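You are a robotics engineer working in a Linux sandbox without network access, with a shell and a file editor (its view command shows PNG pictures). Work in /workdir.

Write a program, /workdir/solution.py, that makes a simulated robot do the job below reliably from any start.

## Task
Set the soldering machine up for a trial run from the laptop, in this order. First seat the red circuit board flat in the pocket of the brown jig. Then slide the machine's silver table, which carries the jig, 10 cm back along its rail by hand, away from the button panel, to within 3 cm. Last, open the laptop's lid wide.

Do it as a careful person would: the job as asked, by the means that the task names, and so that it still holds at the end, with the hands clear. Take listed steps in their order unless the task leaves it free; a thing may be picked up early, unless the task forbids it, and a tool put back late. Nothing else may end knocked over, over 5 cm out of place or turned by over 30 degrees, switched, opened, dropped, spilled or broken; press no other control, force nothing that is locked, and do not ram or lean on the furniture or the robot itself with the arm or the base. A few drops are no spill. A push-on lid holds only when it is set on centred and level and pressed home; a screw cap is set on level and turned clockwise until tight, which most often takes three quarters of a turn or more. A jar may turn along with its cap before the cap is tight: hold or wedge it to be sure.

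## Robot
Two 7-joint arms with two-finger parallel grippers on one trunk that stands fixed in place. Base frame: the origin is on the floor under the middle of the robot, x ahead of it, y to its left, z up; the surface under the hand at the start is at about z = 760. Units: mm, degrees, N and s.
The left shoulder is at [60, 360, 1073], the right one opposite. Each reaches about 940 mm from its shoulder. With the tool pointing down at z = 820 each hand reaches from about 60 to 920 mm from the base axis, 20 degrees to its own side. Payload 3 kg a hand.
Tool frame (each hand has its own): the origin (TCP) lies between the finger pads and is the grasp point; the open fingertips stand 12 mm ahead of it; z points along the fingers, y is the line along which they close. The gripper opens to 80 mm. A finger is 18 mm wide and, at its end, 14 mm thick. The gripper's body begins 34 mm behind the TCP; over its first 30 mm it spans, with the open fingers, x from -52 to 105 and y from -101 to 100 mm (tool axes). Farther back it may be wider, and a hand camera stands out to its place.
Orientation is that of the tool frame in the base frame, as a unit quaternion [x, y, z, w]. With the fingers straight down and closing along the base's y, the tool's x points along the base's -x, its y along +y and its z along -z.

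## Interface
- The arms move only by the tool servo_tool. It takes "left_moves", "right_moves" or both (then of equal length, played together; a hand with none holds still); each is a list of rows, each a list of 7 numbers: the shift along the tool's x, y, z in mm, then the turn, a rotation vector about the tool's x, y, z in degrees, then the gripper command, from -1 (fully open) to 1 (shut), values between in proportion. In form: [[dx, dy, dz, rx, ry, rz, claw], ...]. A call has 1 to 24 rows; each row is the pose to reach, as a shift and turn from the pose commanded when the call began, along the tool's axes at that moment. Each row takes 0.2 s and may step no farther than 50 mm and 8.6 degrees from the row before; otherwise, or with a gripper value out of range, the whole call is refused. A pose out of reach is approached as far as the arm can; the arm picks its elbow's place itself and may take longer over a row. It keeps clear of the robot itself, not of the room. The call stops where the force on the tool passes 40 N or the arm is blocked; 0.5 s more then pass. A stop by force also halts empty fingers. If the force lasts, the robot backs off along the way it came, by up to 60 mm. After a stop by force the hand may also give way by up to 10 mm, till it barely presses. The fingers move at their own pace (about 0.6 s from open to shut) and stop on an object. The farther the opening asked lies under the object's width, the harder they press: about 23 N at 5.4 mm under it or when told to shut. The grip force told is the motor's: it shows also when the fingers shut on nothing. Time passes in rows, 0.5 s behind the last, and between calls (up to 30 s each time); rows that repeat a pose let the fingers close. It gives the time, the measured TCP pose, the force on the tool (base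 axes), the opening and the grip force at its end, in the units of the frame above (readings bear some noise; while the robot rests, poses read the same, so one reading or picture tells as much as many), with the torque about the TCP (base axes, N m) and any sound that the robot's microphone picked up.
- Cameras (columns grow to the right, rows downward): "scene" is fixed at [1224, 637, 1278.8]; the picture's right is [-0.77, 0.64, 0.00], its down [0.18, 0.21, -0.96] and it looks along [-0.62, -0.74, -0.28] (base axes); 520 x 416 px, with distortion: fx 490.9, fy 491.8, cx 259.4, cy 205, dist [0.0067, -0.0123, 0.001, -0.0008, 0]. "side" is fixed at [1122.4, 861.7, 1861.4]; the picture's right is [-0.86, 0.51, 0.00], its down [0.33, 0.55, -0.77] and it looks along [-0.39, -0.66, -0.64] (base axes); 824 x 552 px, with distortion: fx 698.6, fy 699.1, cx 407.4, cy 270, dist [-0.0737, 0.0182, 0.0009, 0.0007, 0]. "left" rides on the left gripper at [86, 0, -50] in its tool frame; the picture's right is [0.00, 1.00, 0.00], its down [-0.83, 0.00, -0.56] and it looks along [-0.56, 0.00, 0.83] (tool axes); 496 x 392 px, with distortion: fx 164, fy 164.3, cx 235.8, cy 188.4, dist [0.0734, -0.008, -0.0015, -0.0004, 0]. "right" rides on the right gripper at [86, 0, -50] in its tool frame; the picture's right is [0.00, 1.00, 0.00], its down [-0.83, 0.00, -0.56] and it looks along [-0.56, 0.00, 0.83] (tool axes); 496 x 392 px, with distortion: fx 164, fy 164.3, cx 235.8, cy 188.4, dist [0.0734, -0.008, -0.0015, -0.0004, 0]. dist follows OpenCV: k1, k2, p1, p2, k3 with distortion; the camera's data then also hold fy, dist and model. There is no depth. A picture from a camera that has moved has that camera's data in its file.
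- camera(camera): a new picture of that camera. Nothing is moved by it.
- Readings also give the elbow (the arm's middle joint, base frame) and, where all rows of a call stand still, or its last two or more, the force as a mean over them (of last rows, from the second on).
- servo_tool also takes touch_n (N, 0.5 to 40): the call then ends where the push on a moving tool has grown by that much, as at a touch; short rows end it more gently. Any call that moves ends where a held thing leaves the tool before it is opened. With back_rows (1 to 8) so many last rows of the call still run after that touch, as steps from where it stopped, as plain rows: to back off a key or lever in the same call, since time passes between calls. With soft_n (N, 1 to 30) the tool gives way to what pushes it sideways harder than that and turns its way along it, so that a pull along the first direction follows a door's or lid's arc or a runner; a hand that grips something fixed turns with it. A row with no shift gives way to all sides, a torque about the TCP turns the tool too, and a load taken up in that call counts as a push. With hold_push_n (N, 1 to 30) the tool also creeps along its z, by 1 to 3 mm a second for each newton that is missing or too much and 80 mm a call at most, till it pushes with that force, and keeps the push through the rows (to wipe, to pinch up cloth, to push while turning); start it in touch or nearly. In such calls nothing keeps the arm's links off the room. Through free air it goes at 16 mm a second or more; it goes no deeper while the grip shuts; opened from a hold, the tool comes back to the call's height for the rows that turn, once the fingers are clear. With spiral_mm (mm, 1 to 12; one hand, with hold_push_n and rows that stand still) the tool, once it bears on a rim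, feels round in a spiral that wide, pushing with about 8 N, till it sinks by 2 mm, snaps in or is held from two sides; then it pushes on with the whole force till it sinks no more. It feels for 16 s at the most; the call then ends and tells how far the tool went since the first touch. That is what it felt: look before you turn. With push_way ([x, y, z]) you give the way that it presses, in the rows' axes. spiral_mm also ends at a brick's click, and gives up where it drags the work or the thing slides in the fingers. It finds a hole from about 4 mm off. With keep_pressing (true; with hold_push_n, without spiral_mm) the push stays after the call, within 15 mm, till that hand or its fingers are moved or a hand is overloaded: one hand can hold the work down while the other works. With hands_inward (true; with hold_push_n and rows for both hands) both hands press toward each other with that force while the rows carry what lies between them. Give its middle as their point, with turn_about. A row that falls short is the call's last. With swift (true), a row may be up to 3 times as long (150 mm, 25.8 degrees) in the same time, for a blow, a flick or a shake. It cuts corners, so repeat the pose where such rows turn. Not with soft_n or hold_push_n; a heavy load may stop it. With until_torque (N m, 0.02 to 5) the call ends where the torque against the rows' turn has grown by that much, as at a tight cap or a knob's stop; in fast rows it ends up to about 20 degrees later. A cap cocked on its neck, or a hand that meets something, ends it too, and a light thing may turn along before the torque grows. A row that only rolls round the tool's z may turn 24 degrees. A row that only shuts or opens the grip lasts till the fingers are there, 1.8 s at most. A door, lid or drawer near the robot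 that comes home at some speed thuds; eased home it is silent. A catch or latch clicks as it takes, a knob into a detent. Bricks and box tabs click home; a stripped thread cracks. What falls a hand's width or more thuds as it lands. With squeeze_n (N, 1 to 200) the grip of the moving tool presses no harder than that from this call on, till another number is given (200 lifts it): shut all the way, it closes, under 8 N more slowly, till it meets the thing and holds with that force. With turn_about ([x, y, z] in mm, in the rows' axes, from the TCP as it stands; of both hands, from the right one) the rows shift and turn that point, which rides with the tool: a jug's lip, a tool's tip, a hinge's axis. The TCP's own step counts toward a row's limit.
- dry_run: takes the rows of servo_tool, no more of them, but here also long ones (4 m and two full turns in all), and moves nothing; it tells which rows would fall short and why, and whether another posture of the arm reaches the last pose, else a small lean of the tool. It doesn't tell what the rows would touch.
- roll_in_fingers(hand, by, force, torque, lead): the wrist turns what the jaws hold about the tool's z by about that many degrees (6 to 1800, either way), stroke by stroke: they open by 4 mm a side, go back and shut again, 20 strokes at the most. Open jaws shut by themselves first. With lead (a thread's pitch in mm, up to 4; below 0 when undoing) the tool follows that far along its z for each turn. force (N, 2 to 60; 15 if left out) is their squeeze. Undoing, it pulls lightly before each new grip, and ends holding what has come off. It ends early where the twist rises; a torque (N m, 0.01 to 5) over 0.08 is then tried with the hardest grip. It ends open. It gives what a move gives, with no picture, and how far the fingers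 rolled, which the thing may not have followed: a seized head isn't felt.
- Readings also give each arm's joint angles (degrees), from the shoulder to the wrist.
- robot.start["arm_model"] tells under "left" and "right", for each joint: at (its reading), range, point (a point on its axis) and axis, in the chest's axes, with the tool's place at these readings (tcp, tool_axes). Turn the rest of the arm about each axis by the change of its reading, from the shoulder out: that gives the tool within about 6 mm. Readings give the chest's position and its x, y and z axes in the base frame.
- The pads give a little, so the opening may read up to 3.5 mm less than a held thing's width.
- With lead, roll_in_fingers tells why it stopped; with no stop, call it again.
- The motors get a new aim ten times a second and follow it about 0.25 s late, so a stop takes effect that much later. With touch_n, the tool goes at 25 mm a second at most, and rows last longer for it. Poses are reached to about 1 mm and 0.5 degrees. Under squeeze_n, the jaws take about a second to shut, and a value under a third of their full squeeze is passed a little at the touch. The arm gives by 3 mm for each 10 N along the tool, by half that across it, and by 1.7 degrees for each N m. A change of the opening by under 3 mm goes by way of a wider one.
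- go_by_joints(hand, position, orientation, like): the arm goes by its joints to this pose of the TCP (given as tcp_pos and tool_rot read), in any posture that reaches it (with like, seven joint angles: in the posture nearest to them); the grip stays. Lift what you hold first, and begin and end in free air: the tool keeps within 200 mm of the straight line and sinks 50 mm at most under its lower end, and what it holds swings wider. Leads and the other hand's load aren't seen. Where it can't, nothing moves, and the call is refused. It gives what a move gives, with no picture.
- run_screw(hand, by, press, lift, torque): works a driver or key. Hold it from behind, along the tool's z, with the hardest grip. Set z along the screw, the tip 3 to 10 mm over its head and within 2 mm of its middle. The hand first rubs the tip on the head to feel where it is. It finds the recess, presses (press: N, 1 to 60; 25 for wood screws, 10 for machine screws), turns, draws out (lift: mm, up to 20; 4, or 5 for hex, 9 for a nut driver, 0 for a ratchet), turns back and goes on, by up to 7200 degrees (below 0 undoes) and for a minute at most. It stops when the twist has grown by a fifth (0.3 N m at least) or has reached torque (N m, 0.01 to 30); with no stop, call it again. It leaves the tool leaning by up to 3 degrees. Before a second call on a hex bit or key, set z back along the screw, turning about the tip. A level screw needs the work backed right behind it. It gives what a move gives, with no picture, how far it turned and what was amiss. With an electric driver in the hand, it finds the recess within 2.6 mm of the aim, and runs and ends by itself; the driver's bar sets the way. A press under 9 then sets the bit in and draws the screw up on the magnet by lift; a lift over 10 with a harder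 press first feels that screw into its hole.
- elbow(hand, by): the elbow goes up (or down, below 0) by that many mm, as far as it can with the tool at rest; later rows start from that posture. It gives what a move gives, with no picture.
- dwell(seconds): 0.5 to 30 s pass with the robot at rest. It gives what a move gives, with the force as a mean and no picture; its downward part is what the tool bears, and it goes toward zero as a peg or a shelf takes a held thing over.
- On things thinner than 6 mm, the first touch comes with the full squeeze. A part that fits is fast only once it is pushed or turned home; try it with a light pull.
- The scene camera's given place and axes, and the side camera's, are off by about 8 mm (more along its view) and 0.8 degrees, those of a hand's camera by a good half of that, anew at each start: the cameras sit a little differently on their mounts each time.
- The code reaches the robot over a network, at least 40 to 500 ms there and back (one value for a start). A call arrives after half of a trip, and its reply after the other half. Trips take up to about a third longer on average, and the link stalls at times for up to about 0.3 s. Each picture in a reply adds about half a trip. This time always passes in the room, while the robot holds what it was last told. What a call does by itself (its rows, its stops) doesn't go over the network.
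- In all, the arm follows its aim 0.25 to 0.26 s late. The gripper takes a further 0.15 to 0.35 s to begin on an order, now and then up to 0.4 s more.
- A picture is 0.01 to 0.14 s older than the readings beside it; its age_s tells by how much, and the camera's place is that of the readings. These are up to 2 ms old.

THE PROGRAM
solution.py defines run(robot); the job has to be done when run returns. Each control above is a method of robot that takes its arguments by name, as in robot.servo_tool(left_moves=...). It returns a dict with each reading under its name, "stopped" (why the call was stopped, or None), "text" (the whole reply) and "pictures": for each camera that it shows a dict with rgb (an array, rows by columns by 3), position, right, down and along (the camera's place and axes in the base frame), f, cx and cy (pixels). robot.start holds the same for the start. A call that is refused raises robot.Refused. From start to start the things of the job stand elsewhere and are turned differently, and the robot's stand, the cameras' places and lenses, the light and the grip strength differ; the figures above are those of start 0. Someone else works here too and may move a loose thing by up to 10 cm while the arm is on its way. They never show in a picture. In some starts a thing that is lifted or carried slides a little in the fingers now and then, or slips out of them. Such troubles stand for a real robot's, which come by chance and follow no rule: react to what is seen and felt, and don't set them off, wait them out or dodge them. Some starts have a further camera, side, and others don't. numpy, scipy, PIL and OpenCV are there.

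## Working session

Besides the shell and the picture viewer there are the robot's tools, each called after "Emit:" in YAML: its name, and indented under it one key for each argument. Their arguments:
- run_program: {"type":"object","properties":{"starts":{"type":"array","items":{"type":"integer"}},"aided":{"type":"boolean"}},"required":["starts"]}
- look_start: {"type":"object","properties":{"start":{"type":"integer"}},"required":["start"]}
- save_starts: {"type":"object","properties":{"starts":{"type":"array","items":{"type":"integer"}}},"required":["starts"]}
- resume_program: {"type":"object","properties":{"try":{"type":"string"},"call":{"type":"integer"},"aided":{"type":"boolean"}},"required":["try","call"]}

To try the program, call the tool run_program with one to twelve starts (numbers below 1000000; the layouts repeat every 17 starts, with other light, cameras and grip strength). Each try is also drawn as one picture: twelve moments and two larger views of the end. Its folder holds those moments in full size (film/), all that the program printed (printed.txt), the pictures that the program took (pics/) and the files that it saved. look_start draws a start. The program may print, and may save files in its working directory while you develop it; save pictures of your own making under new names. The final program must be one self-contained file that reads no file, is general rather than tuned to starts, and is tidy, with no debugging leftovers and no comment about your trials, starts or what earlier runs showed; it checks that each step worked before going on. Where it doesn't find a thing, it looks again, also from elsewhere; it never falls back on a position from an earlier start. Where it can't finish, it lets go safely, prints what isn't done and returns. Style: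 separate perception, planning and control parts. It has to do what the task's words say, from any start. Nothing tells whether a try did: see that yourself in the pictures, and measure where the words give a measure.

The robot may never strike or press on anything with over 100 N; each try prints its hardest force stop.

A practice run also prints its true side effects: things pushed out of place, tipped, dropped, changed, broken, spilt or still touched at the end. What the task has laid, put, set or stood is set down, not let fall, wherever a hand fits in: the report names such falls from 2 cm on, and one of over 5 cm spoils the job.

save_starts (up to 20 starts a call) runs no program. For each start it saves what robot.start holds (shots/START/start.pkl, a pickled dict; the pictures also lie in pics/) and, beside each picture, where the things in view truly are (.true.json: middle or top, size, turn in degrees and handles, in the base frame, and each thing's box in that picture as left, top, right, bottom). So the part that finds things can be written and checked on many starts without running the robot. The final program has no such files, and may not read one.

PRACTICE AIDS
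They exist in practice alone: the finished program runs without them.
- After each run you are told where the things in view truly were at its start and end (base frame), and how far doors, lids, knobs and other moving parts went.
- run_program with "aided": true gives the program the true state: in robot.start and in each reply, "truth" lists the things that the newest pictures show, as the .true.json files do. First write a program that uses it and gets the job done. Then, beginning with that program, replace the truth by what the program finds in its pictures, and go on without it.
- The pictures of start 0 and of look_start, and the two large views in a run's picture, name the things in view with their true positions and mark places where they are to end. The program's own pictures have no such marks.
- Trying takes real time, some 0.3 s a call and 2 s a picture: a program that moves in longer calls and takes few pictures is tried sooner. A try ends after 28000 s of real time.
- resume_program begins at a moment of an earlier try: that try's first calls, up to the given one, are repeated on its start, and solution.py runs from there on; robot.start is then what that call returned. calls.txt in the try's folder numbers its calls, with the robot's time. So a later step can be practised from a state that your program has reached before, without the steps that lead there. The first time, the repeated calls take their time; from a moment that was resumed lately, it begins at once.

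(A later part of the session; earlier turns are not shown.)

```bash
cd /workdir && sed -n 620,1213p solution.py
```

```text
        spot = Pose.level(board.pos - back * machine.axis(0), machine.yaw)
        first, last = (hand_at(spot, (0, 0, 0), side * share * turn, point=(0, 0, FINGERTIP)) for side in (-1, 1))
        if body_is_clear(first, machine) and body_is_clear(last.shifted(shift), machine):
            break
    return first, last.shifted(shift)


def other_face(board):
    return board * Pose(-BOARD_THICKNESS * UP, Rotation.from_euler("x", 180, degrees=True))


def second_grip(board, first):
    """Where the other hand can grip the board beside the fingers of the first."""
    along = board.inverse().at(first.pos)[0]
    return over_board(board, -GRIP_DEPTH, along - np.copysign(FINGER_STAGGER, along))


def to_seat(tool, board, jig, height):
    """The tool pose that brings the board over the pocket, level, its top `height` above the rim."""
    return jig.shifted(height * UP) * board.inverse() * tool


def seat_error(board, jig):
    """The board's pose in the jig's frame."""
    return facing(jig.inverse() * board, 0.0)


def corner_miss(error):
    """How far the board's worst corner is from its place in the pocket, seen from above."""
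    return float(np.abs(error.at(BOARD_CORNERS) - BOARD_CORNERS)[:, :2].max())


def is_seated(error):
    return corner_miss(error) < 4.0 and error.tilt < 1.5 and error.pos[2] < 2.2


def coaxing_stroke(board, jig):
    """For fingertips on a board that hangs in the jig: over the pocket, and round in a small circle.

    A board on the rim is held at its middle.  One that is wedged, with its parts on the ledge and an
    edge sunk below it, is levered level by one fingertip on its highest edge.
    Gives the first touch, the path and the opening.
    """
    spot, opening = (0.0, 0.0), 25.0
    if board.tilt > 4.0:
        edge = max((BOARD_CORNERS + np.roll(BOARD_CORNERS, 1, 0)) / 2, key=lambda point: board.at(point)[2])
        board = board.levelled().at_height(board.at(edge)[2])
        spot, opening = (edge[0], edge[1] + np.sign(edge[1]) * FINGER_THICKNESS / 2), 0.0
    contact = over_board(board, 0.0, *spot)
    over = to_seat(contact, board, jig, seat_error(board, jig).pos[2])
    circle = [over.shifted(1.5 * np.array([np.cos(a), np.sin(a), 0])) for a in np.arange(9) * np.pi / 4]
    return contact, glide(contact, over, 8) + circle + [over], opening


def at_table_edge(jig, distance):
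    """Shut fingertips at the height of the table's plate, at a distance in front of the jig."""
    return hand_at(jig, (-JIG_SIZE[0] / 2 - distance, 0, -TABLE_EDGE_DEPTH), lean=20,
                   point=(-FINGER_WIDTH / 2, 0, FINGERTIP))


def at_lid_edge(edge, x, z, lean=LID_CATCH_LEAN):
    """The open hand with the tip of its lower pad at (x, z) from a point on the shut lid's front edge."""
    return hand_at(edge, (x, 0, z), lean=lean, roll=-90, point=LOWER_PAD_TIP)


def hinge_of(edge):
    return edge * Pose.level((HINGE_RADIUS, 0, -HINGE_DEPTH), 0)


def hooking_lid(edge, angle):
    """The hand that bears the lid at an angle: first on its pad, later with its tip on the bezel."""
    lean = np.interp(angle, (10, 35, 90, 130), (30, 33, 52, 62))
    lid = lid_pose(hinge_of(edge), angle)
    rim = edge.inverse().at(lid.at((-HINGE_RADIUS, 0, HINGE_DEPTH - LID_THICKNESS)))
    slope = np.radians(min(lean, 90 - angle))
    return at_lid_edge(edge, rim[0] + LID_HOOK_DEPTH * np.sin(slope), rim[2] - LID_HOOK_DEPTH * np.cos(slope), lean)


def lid_lookouts(hinge):
    return [hand_at(hinge, (-170, -190, 160), yaw=35, lean=30), hand_at(hinge, (-170, 0, 270), lean=20)]


def glide(start, goal, count):
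    """So many evenly spaced poses on the straight way to the goal."""
    swing = (start.rot.inv() * goal.rot).as_rotvec()
    return [Pose(start.pos + share * (goal.pos - start.pos), start.rot * Rotation.from_rotvec(share * swing))
            for share in np.arange(1, count + 1) / count]


def interpolate(start, goals, step, turn):
    """Poses along straight lines through the goals, no more than `step` and `turn` apart."""
    poses = []
    for goal in goals:
        poses += glide(start, goal, int(max(start.distance(goal) / step, start.angle(goal) / turn)) + 1)
        start = goal
    return poses


# ======================================================================================
# Control
# ======================================================================================

MAX_ROWS = 24
POSTURE_CHANGE_Z = BENCH_Z + 360.0


class Arm:
    """One arm with its gripper and its hand camera."""

    def __init__(self, robot, readings, side):
        self.robot, self.readings, self.side = robot, readings, side
        self.opening = FULL_GAP
        picture = readings["pictures"].get(side) or robot.camera(camera=side)["pictures"][side]
        self.eye = Eye(picture, self.pose)

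    def read(self, name):
        return self.readings[f"{self.side}_{name}"]

    @property
    def pose(self):
        return Pose(np.array(self.read("tcp_pos"), float), Rotation.from_quat(self.read("tool_rot")))

    @property
    def gap(self):
        return self.read("finger_gap")

    def look(self):
        return View(self.robot.camera(camera=self.side)["pictures"][self.side], self.eye, self.pose, self.gap)

    def _rows(self, origin, poses):
        claw = 1.0 - 2.0 * self.opening / FULL_GAP
        steps = [origin.inverse() * pose for pose in poses]
        return {f"{self.side}_moves": [[*step.pos.tolist(), *step.rot.as_rotvec(degrees=True).tolist(), claw]
                                       for step in steps]}

    def play(self, poses, **options):
        """Go through closely spaced poses.  True unless the arm was stopped on the way."""
        origin = self.pose
        for first in range(0, len(poses), MAX_ROWS):
            part = poses[first:first + MAX_ROWS]
            self.readings.update(self.robot.servo_tool(**self._rows(origin, part), **options))
            if self.readings["stopped"]:
                return False
            origin = part[-1]
        return True

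    def move(self, *goals, step=45.0, turn=8.0, **options):
        """Go through the goals in straight lines and come to rest.  True unless stopped."""
        return self.play(interpolate(self.pose, goals, step, turn) + [goals[-1]], **options)

    def travel(self, *goals):
        """Go through free air.  Where the straight way is beyond the joints, change the posture high up."""
        goal = goals[-1]
        if not self.move(*goals):
            raise Failure(f"the {self.side} arm was stopped: {self.readings['stopped']}")
        if not self.is_at(goal):
            self.move(goal)
        if not self.is_at(goal):
            high = goal.at_height(max(goal.pos[2], POSTURE_CHANGE_Z))
            self.rise_to(high.pos[2])
            with contextlib.suppress(self.robot.Refused):
                self.readings.update(self.robot.go_by_joints(hand=self.side, position=high.pos.tolist(),
                                                             orientation=high.rot.as_quat().tolist()))
            self.move(goal)
        return self.is_at(goal)

    def is_at(self, goal):
        return self.pose.distance(goal) < 6.0 and self.pose.angle(goal) < 3.0

    def feel(self, goal, force=2.5, step=3.0):
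        """Go slowly towards the goal.  True if something was touched on the way."""
        return not self.move(goal, step=step, turn=2.0, touch_n=force)

    def shift(self, vector, step=20.0):
        return self.move(self.pose.shifted(vector), step=step)

    def rise_to(self, height):
        if self.pose.pos[2] < height:
            self.shift((height - self.pose.pos[2]) * UP, step=40.0)

    def press(self, poses, way, force):
        """Go through the poses while pushing in a direction with a steady force."""
        return self.play(poses, hold_push_n=force, push_way=self.pose.rot.inv().apply(way).tolist())

    def set_opening(self, opening):
        self.opening = opening
        self.play([self.pose])


# ======================================================================================
# The job
# ======================================================================================

ATTEMPTS = 14


class BoardLost(Exception):
    """The board is not where it was, or not in the fingers: it has to be found anew."""


def holds_board(arm):
    return arm.opening < BOARD_SIZE[1] and abs(arm.gap - BOARD_SIZE[1]) < 5.0


def let_go(arm):
    """Open the hand, first setting down what it holds, and draw it clear."""
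    if holds_board(arm):
        arm.feel(arm.pose.at_height(BENCH_Z), step=2.5)
    arm.set_opening(FULL_GAP)
    arm.feel(arm.pose.backed(50), force=8.0, step=5.0)


def park(arm):
    if not arm.is_at(REST[arm.side]):
        arm.set_opening(FULL_GAP)
        arm.travel(arm.pose.backed(70), REST[arm.side])


def find_jig(arm):
    """Find the jig, and calibrate the hand's camera on it."""
    for lookout in JIG_LOOKOUTS:
        arm.travel(lookout)
        jig = spot_jig(arm.look())
        if jig is None:
            continue
        arm.travel(hand_at(jig, (-10, 0, 100)))
        views = [arm.look()]
        jig = measure_jig(views[0], jig)
        if jig is not None:
            for pose in calibration_poses(jig):
                arm.travel(pose)
                views.append(arm.look())
            jig = calibrate_on_jig(views, jig)
        if jig is not None:
            return jig
        arm.rise_to(lookout.pos[2])
    raise Failure("the jig was not found")


def find_board(arm, machine, lookouts):
    """Find the board and hover over it."""
    heights = (BENCH_Z, machine.pos[2] - JIG_HEIGHT, machine.pos[2])
    for lookout in lookouts:
        arm.rise_to(machine.pos[2] + 60)
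        arm.travel(lookout)
        centres = [np.array([*lookout.pos[:2], height + BOARD_HEIGHT]) for height in heights]
        rough = search_board(arm.look(), centres, 440, lambda pose: can_rest_at(pose, machine))
        board = rough and close_in_on_board(arm, rough, machine)
        if board:
            return board
    raise Failure("the red board was not found")


def close_in_on_board(arm, board, machine):
    """Come down over the board in stages, looking each time, until it lies still under the fingers."""
    far, near = 110.0, 22.0
    height = far
    for _ in range(8):
        board = for_wrist(board, arm.side)
        goal = viewpoint(board, height, machine)
        if np.linalg.norm((goal.pos - arm.pose.pos)[:2]) > 25 or goal.angle(arm.pose) > 20:
            arm.rise_to(goal.pos[2] + 30)
            arm.travel(*turning_forwards(arm.pose, goal.at_height(arm.pose.pos[2])))
        arm.travel(goal)
        seen = measure_board(arm.look(), board, 145, 180)
        seen = seen if seen and can_rest_at(seen, machine) else None
        if seen and height == near and seen.distance(board) < 6 and seen.angle(board) < 4:
            return seen
        if not seen and height == far:
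            break
        board, height = (seen, near) if seen else (board, far)
    return None


def drag_board(arm, contact, path, opening):
    """Press both fingertips on the board at `contact`, and draw it along a path by friction."""
    arm.set_opening(opening)
    arm.travel(contact.shifted(18 * UP))
    arm.feel(contact.shifted(-5 * UP))
    rise = arm.pose.pos[2] - contact.pos[2]
    arm.press([pose.shifted(rise * UP) for pose in [contact] * 4 + path], -UP, 6.0)
    arm.shift(18 * UP)
    arm.set_opening(FULL_GAP)


def reach_round_board(arm, board, machine, wrong_way_up):
    """Bring the open fingers down on both sides of the board.  Gives the board's pose as seen then.

    If the panel, or a thing under one finger, bars every grip, the board is dragged away from it.
    One that is the wrong way up offers less to grip, and its parts hide its edges from so low a view.
    """
    shift, turn = off_the_panel(board, machine)
    for grip in grips(board, machine):
        above = over_board(board, 5.0, *grip)
        if arm.pose.angle(above) > 3 or arm.pose.distance(above) > 25:
            arm.feel(over_board(board, 25.0, *grip), step=5.0)
        if arm.feel(above, step=5.0) or arm.feel(above) or arm.feel(over_board(board, -GRIP_DEPTH, *grip)):
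            arm.press([arm.pose] * 5, arm.pose.axis(2), 3.0)
        seen = board if wrong_way_up else measure_board(arm.look(), board, 12)
        if seen is None or seen.distance(board) > 4:
            raise BoardLost
        if grip_depth(arm.pose.inverse() * seen) > (0.7 if wrong_way_up else 3.5):
            return seen
        shift, turn = off_the_obstacle(board, arm.read("torque"))
        arm.move(above)
    first, last = dragging_stroke(board, machine, shift, turn)
    arm.travel(arm.pose.at_height(first.pos[2] + 40), first.shifted(40 * UP))
    drag_board(arm, first, glide(first, last, 20), 48.0)
    raise BoardLost


def carry(arm, *goals, step=40.0):
    arrived = holds_board(arm) and arm.move(*goals, step=step)
    if not holds_board(arm):
        raise BoardLost
    if not arrived:
        raise Failure(f"the board could not be carried: {arm.readings['stopped']}")


def pick_board(arm, board, machine, wrong_way_up):
    """Grip the board by its long edges and lift it.  Gives its pose in the tool frame."""
    board = reach_round_board(arm, board, machine, wrong_way_up)
    held = arm.pose.inverse() * board
    arm.set_opening(0.0)
    carry(arm, arm.pose.shifted(30 * UP), step=15.0)
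    return board_in_hand(arm.look(), held)


def turn_board_over(holder, other, held, place):
    """Pass the board to the other hand, which lays it on a free place of the bench, its other face up."""
    try:
        carry(holder, holder.pose.at_height(max(holder.pose.pos[2], HANDOVER.pos[2])), HANDOVER)
        board = other_face(holder.pose * board_in_hand(holder.look(), held))
        grip = second_grip(board, holder.pose)
        if other.travel(grip.backed(120), grip.backed(25)) and not other.feel(grip):
            other.set_opening(0.0)
        if holds_board(other):
            holder, other, held = other, holder, other.pose.inverse() * board
        park(other)
        laid = for_wrist(place, holder.side) * held.inverse()
        carry(holder, laid.at_height(HANDOVER.pos[2]), laid.shifted(15 * UP))
        let_go(holder)
    finally:
        for arm in (other, holder):
            if not holds_board(arm):
                park(arm)


def look_past_board(arm, held):
    """One picture tells how the board sits in the fingers.  Gives that, and the view without the board."""
    if not holds_board(arm):
        raise BoardLost
    view = arm.look()
    held = board_in_hand(view, held)
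    view.hide((view.tool * held).at([corner - depth * UP for corner in BOARD_CORNERS for depth in (0, 6)]))
    return held, view


def follow_jig(arm, held, jig):
    """Look from higher up for a jig that has been moved, and bring the board over it.  Gives its pose."""
    for lookout in lookouts_past_board(jig):
        carry(arm, lookout)
        held, view = look_past_board(arm, held)
        found = measure_jig(view, jig)
        if found:
            jig = found.at_height(jig.pos[2])
            break
    over_jig = to_seat(arm.pose, arm.pose * held, jig, CARRY_HEIGHT)
    carry(arm, over_jig.at_height(arm.pose.pos[2]), over_jig)
    return jig


def lower_board(arm, jig, held):
    """Line the board up with the pocket while lowering it until the fingertips are at the rim, and let go."""
    held, view = look_past_board(arm, held)
    if not remeasure_jig(view, jig, JIG_OUTLINE, least_quality=0.35):
        jig = follow_jig(arm, held, jig)
        held, view = look_past_board(arm, held)
    jig = track_jig(view, jig)
    for clearance, tolerance in ((10.0, 1.2), (2.0, 0.55)):
        for _ in range(6):
            arm.feel(to_seat(arm.pose, arm.pose * held, jig, grip_depth(held) + clearance), force=4.0, step=4.0)
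            held, view = look_past_board(arm, held)
            jig = track_jig(view, jig)
            error = seat_error(arm.pose * held, jig)
            if corner_miss(error) < tolerance and error.pos[2] < grip_depth(held) + clearance + 1.0:
                break
    arm.set_opening(BOARD_SIZE[1] + 3.5)
    arm.shift(15 * UP, step=8.0)
    arm.set_opening(FULL_GAP)
    return jig


def settle_board(arm, jig):
    """Look at the jig from above, and coax a board that hangs on its rim into the pocket.

    Gives the jig's pose, and whether the board lies flat in it.
    """
    for tries_left in (3, 2, 1, 0):
        arm.rise_to(jig.pos[2] + 35)
        arm.travel(hand_at(jig, (10, 0, 50)))
        view = arm.look()
        jig = remeasure_jig(view, jig, JIG_OUTSIDE) or measure_jig(view, jig) or jig
        board = measure_board(view, jig, 16)
        if not board or corner_miss(seat_error(board, jig)) > 10:
            break
        seated = is_seated(seat_error(board, jig))
        if is_wrong_way_up(view, board):
            if seated:
                raise Failure("the board has fallen into the pocket the wrong way up")
            break
        if seated:
            return jig, True
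        if tries_left:
            drag_board(arm, *coaxing_stroke(board, jig))
    return jig, False


def seat_board(arm, helper, machine):
    """Put the board into the pocket, fetching it anew whenever it is lost.  Gives the jig's pose."""
    jig, lookouts, first_place = machine, BOARD_LOOKOUTS, None
    for _ in range(ATTEMPTS):
        board = find_board(arm, machine, lookouts)
        wrong_way_up = is_wrong_way_up(arm.look(), board)
        first_place = first_place or board.levelled().at_height(BENCH_Z + BOARD_HEIGHT)
        try:
            held = pick_board(arm, board, machine, wrong_way_up)
            if wrong_way_up:
                turn_board_over(arm, helper, held, first_place)
            else:
                carry(arm, *carry_route(arm.pose, held, jig, machine))
                jig = lower_board(arm, jig, held)
        except BoardLost:
            let_go(arm)
        lookouts = [hand_down(*arm.pose.pos[:2], 1060), *BOARD_LOOKOUTS]
        if machine.inverse().at(arm.pose.pos)[0] > PANEL_FRONT:
            jig, seated = settle_board(arm, jig)
            if seated:
                return jig
    raise Failure("the board would not go into the pocket")


def touch_table_edge(arm, machine):
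    """Bring the shut fingers down in front of the table, and forward until they meet its edge."""
    arm.opening = 0.0
    for distance in (45, 70, 110, 150):
        before_edge = at_table_edge(machine, distance)
        arm.travel(before_edge.shifted(75 * UP))
        if not arm.feel(before_edge, step=5.0) and arm.feel(at_table_edge(machine, -10)):
            return
        arm.rise_to(before_edge.pos[2] + 75)
    raise Failure("the table's edge was not felt")


def push_table(arm, machine):
    """Push the table back by its front edge, and feel for that edge again.  Gives the way it has gone."""
    touch_table_edge(arm, machine)
    start, back = arm.pose, machine.axis(0)
    for _ in range(3):
        for _ in range(2):
            if not arm.shift((TABLE_TRAVEL - (arm.pose.pos - start.pos) @ back) * back, step=6.0):
                break
        arm.shift(-15 * back)
        arm.feel(start.shifted(1.5 * TABLE_TRAVEL * back))
        way = (arm.pose.pos - start.pos) @ back
        if way > TABLE_TRAVEL - 8.0:
            break
    arm.shift(-25 * back)
    arm.shift(80 * UP, step=40.0)
    arm.opening = FULL_GAP
    return way


def refind_jig(arm, expected):
    """The jig's pose after the push, found by way of the board in it."""
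    for place, reach in (((-5, 0, 60), 25), ((-50, 0, 130), 120)):
        arm.travel(hand_at(expected, place))
        view = arm.look()
        board = measure_board(view, expected, reach, 50)
        jig = remeasure_jig(view, board.levelled().at_height(expected.pos[2]) if board else expected, JIG_OUTSIDE)
        if jig:
            return jig
    raise Failure("the jig was not found again after the push")


def slide_table(arm, machine, jig):
    """Slide the table back, and see that the jig has come along with the board still seated."""
    way = push_table(arm, machine)
    if abs(way - TABLE_TRAVEL) > 25.0:
        raise Failure(f"the table went {way:.0f} mm")
    if not settle_board(arm, refind_jig(arm, jig.shifted(way * machine.axis(0))))[1]:
        raise Failure("the board came out of its seat")


def find_laptop(arm):
    """Find the shut laptop.  Gives the point of its lid's front edge where the finger is to catch it."""
    for lookout in LAPTOP_LOOKOUTS:
        arm.travel(lookout)
        lid = measure_laptop(arm.look())
        if lid:
            arm.travel(hand_at(lid, (-LID_SIZE[0] / 2, 0, 215)))
            lid = measure_laptop(arm.look())
        if lid:
            return (lid * Pose.level((-LID_SIZE[0] / 2, LID_CATCH_SIDE, 0), 0)).at_height(BENCH_Z + LAPTOP_HEIGHT)
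    raise Failure("the laptop was not found")


def feel_lid_edge(arm, edge):
    """Touch the lid's top and then its front face.  Gives the edge as felt, or None."""
    heel = LOWER_PAD_TIP + (0, FINGER_THICKNESS, 0)
    arm.travel(at_lid_edge(edge, 35, 90), at_lid_edge(edge, 35, 45))
    if not (arm.feel(at_lid_edge(edge, 35, 14), step=5.0) or arm.feel(at_lid_edge(edge, 35, -4), step=2.5)):
        return None
    edge = edge.shifted(edge.inverse().at(arm.pose.at(heel))[2] * UP)
    in_front = at_lid_edge(edge, -28, -7)
    arm.move(at_lid_edge(edge, 30, 14), at_lid_edge(edge, -28, 14), step=20.0)
    if arm.feel(in_front, step=4.0) or arm.feel(in_front) or not arm.feel(at_lid_edge(edge, 22, -7)):
        return None
    return edge.shifted((edge.inverse().at(arm.pose.at(LOWER_PAD_TIP))[0] + 0.8) * edge.axis(0))


def catch_lid(arm, edge, force):
    """Raise the lid a little with the pad pressed on its edge.  True if the finger then gets under it."""
    arm.press([arm.pose] * 6, edge.axis(0), force)
    arm.press(glide(arm.pose, arm.pose.shifted(LID_FIRST_LIFT * UP), 18), edge.axis(0), force)
    under = hooking_lid(edge, LID_CATCH_ANGLE)
    arm.shift(-20 * edge.axis(0), step=10.0)
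    arm.move(under.shifted(-26 * edge.axis(0)), step=10.0, turn=4.0)
    if arm.feel(under, force=3.0):
        arm.shift(-20 * edge.axis(0))
        return False
    return True


def swing_lid(arm, edge, start):
    """Follow the lid's arc from an angle to the goal, and draw the hand back."""
    arc = [hooking_lid(edge, angle) for angle in np.arange(start, LID_GOAL + 1, 2.0)]
    arm.move(*arc, step=15.0, turn=4.0)
    arm.move(arm.pose.backed(130), step=20.0)


def inspect_lid(arm, edge):
    """How far the lid stands open, or None if its screen is not seen."""
    hinge = hinge_of(edge) * Pose.level((0, -LID_CATCH_SIDE, 0), 0)
    for lookout in lid_lookouts(hinge):
        arm.travel(lookout)
        angle = measure_lid_angle(arm.look(), hinge)
        if angle:
            return angle
    return None


def open_laptop(arm):
    """Open the lid wide: from shut, or on from where an earlier swing has left it."""
    edge = angle = None
    for force in (9.0, 11.0, 13.0, 13.0):
        if angle:
            start = angle - 12.0
            arm.travel(hooking_lid(edge, start).backed(70))
            arm.feel(hooking_lid(edge, start), step=5.0)
        else:
            start = LID_CATCH_ANGLE
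            edge = feel_lid_edge(arm, find_laptop(arm))
            if not (edge and catch_lid(arm, edge, force)):
                arm.shift(120 * UP, step=30.0)
                continue
        swing_lid(arm, edge, start)
        angle = inspect_lid(arm, edge)
        if angle and angle >= LID_WIDE:
            return
    raise Failure("the lid would not open wide")


def run(robot):
    readings = dict(robot.start)
    left, right = Arm(robot, readings, "left"), Arm(robot, readings, "right")
    undone = ["seat the board", "slide the table back", "open the laptop", "draw the hands clear"]
    try:
        right.travel(REST["right"])
        machine = find_jig(left)
        jig = seat_board(left, right, machine)
        undone.pop(0)
        slide_table(left, machine, jig)
        undone.pop(0)
        park(left)
        open_laptop(right)
        undone.pop(0)
        park(right)
        print("Done: the board is seated, the table is slid back and the laptop is open.")
    except (Failure, robot.Refused) as reason:
        for arm in (left, right):
            let_go(arm)
        print(f"Not done: {', '.join(undone)} ({reason}).")
```

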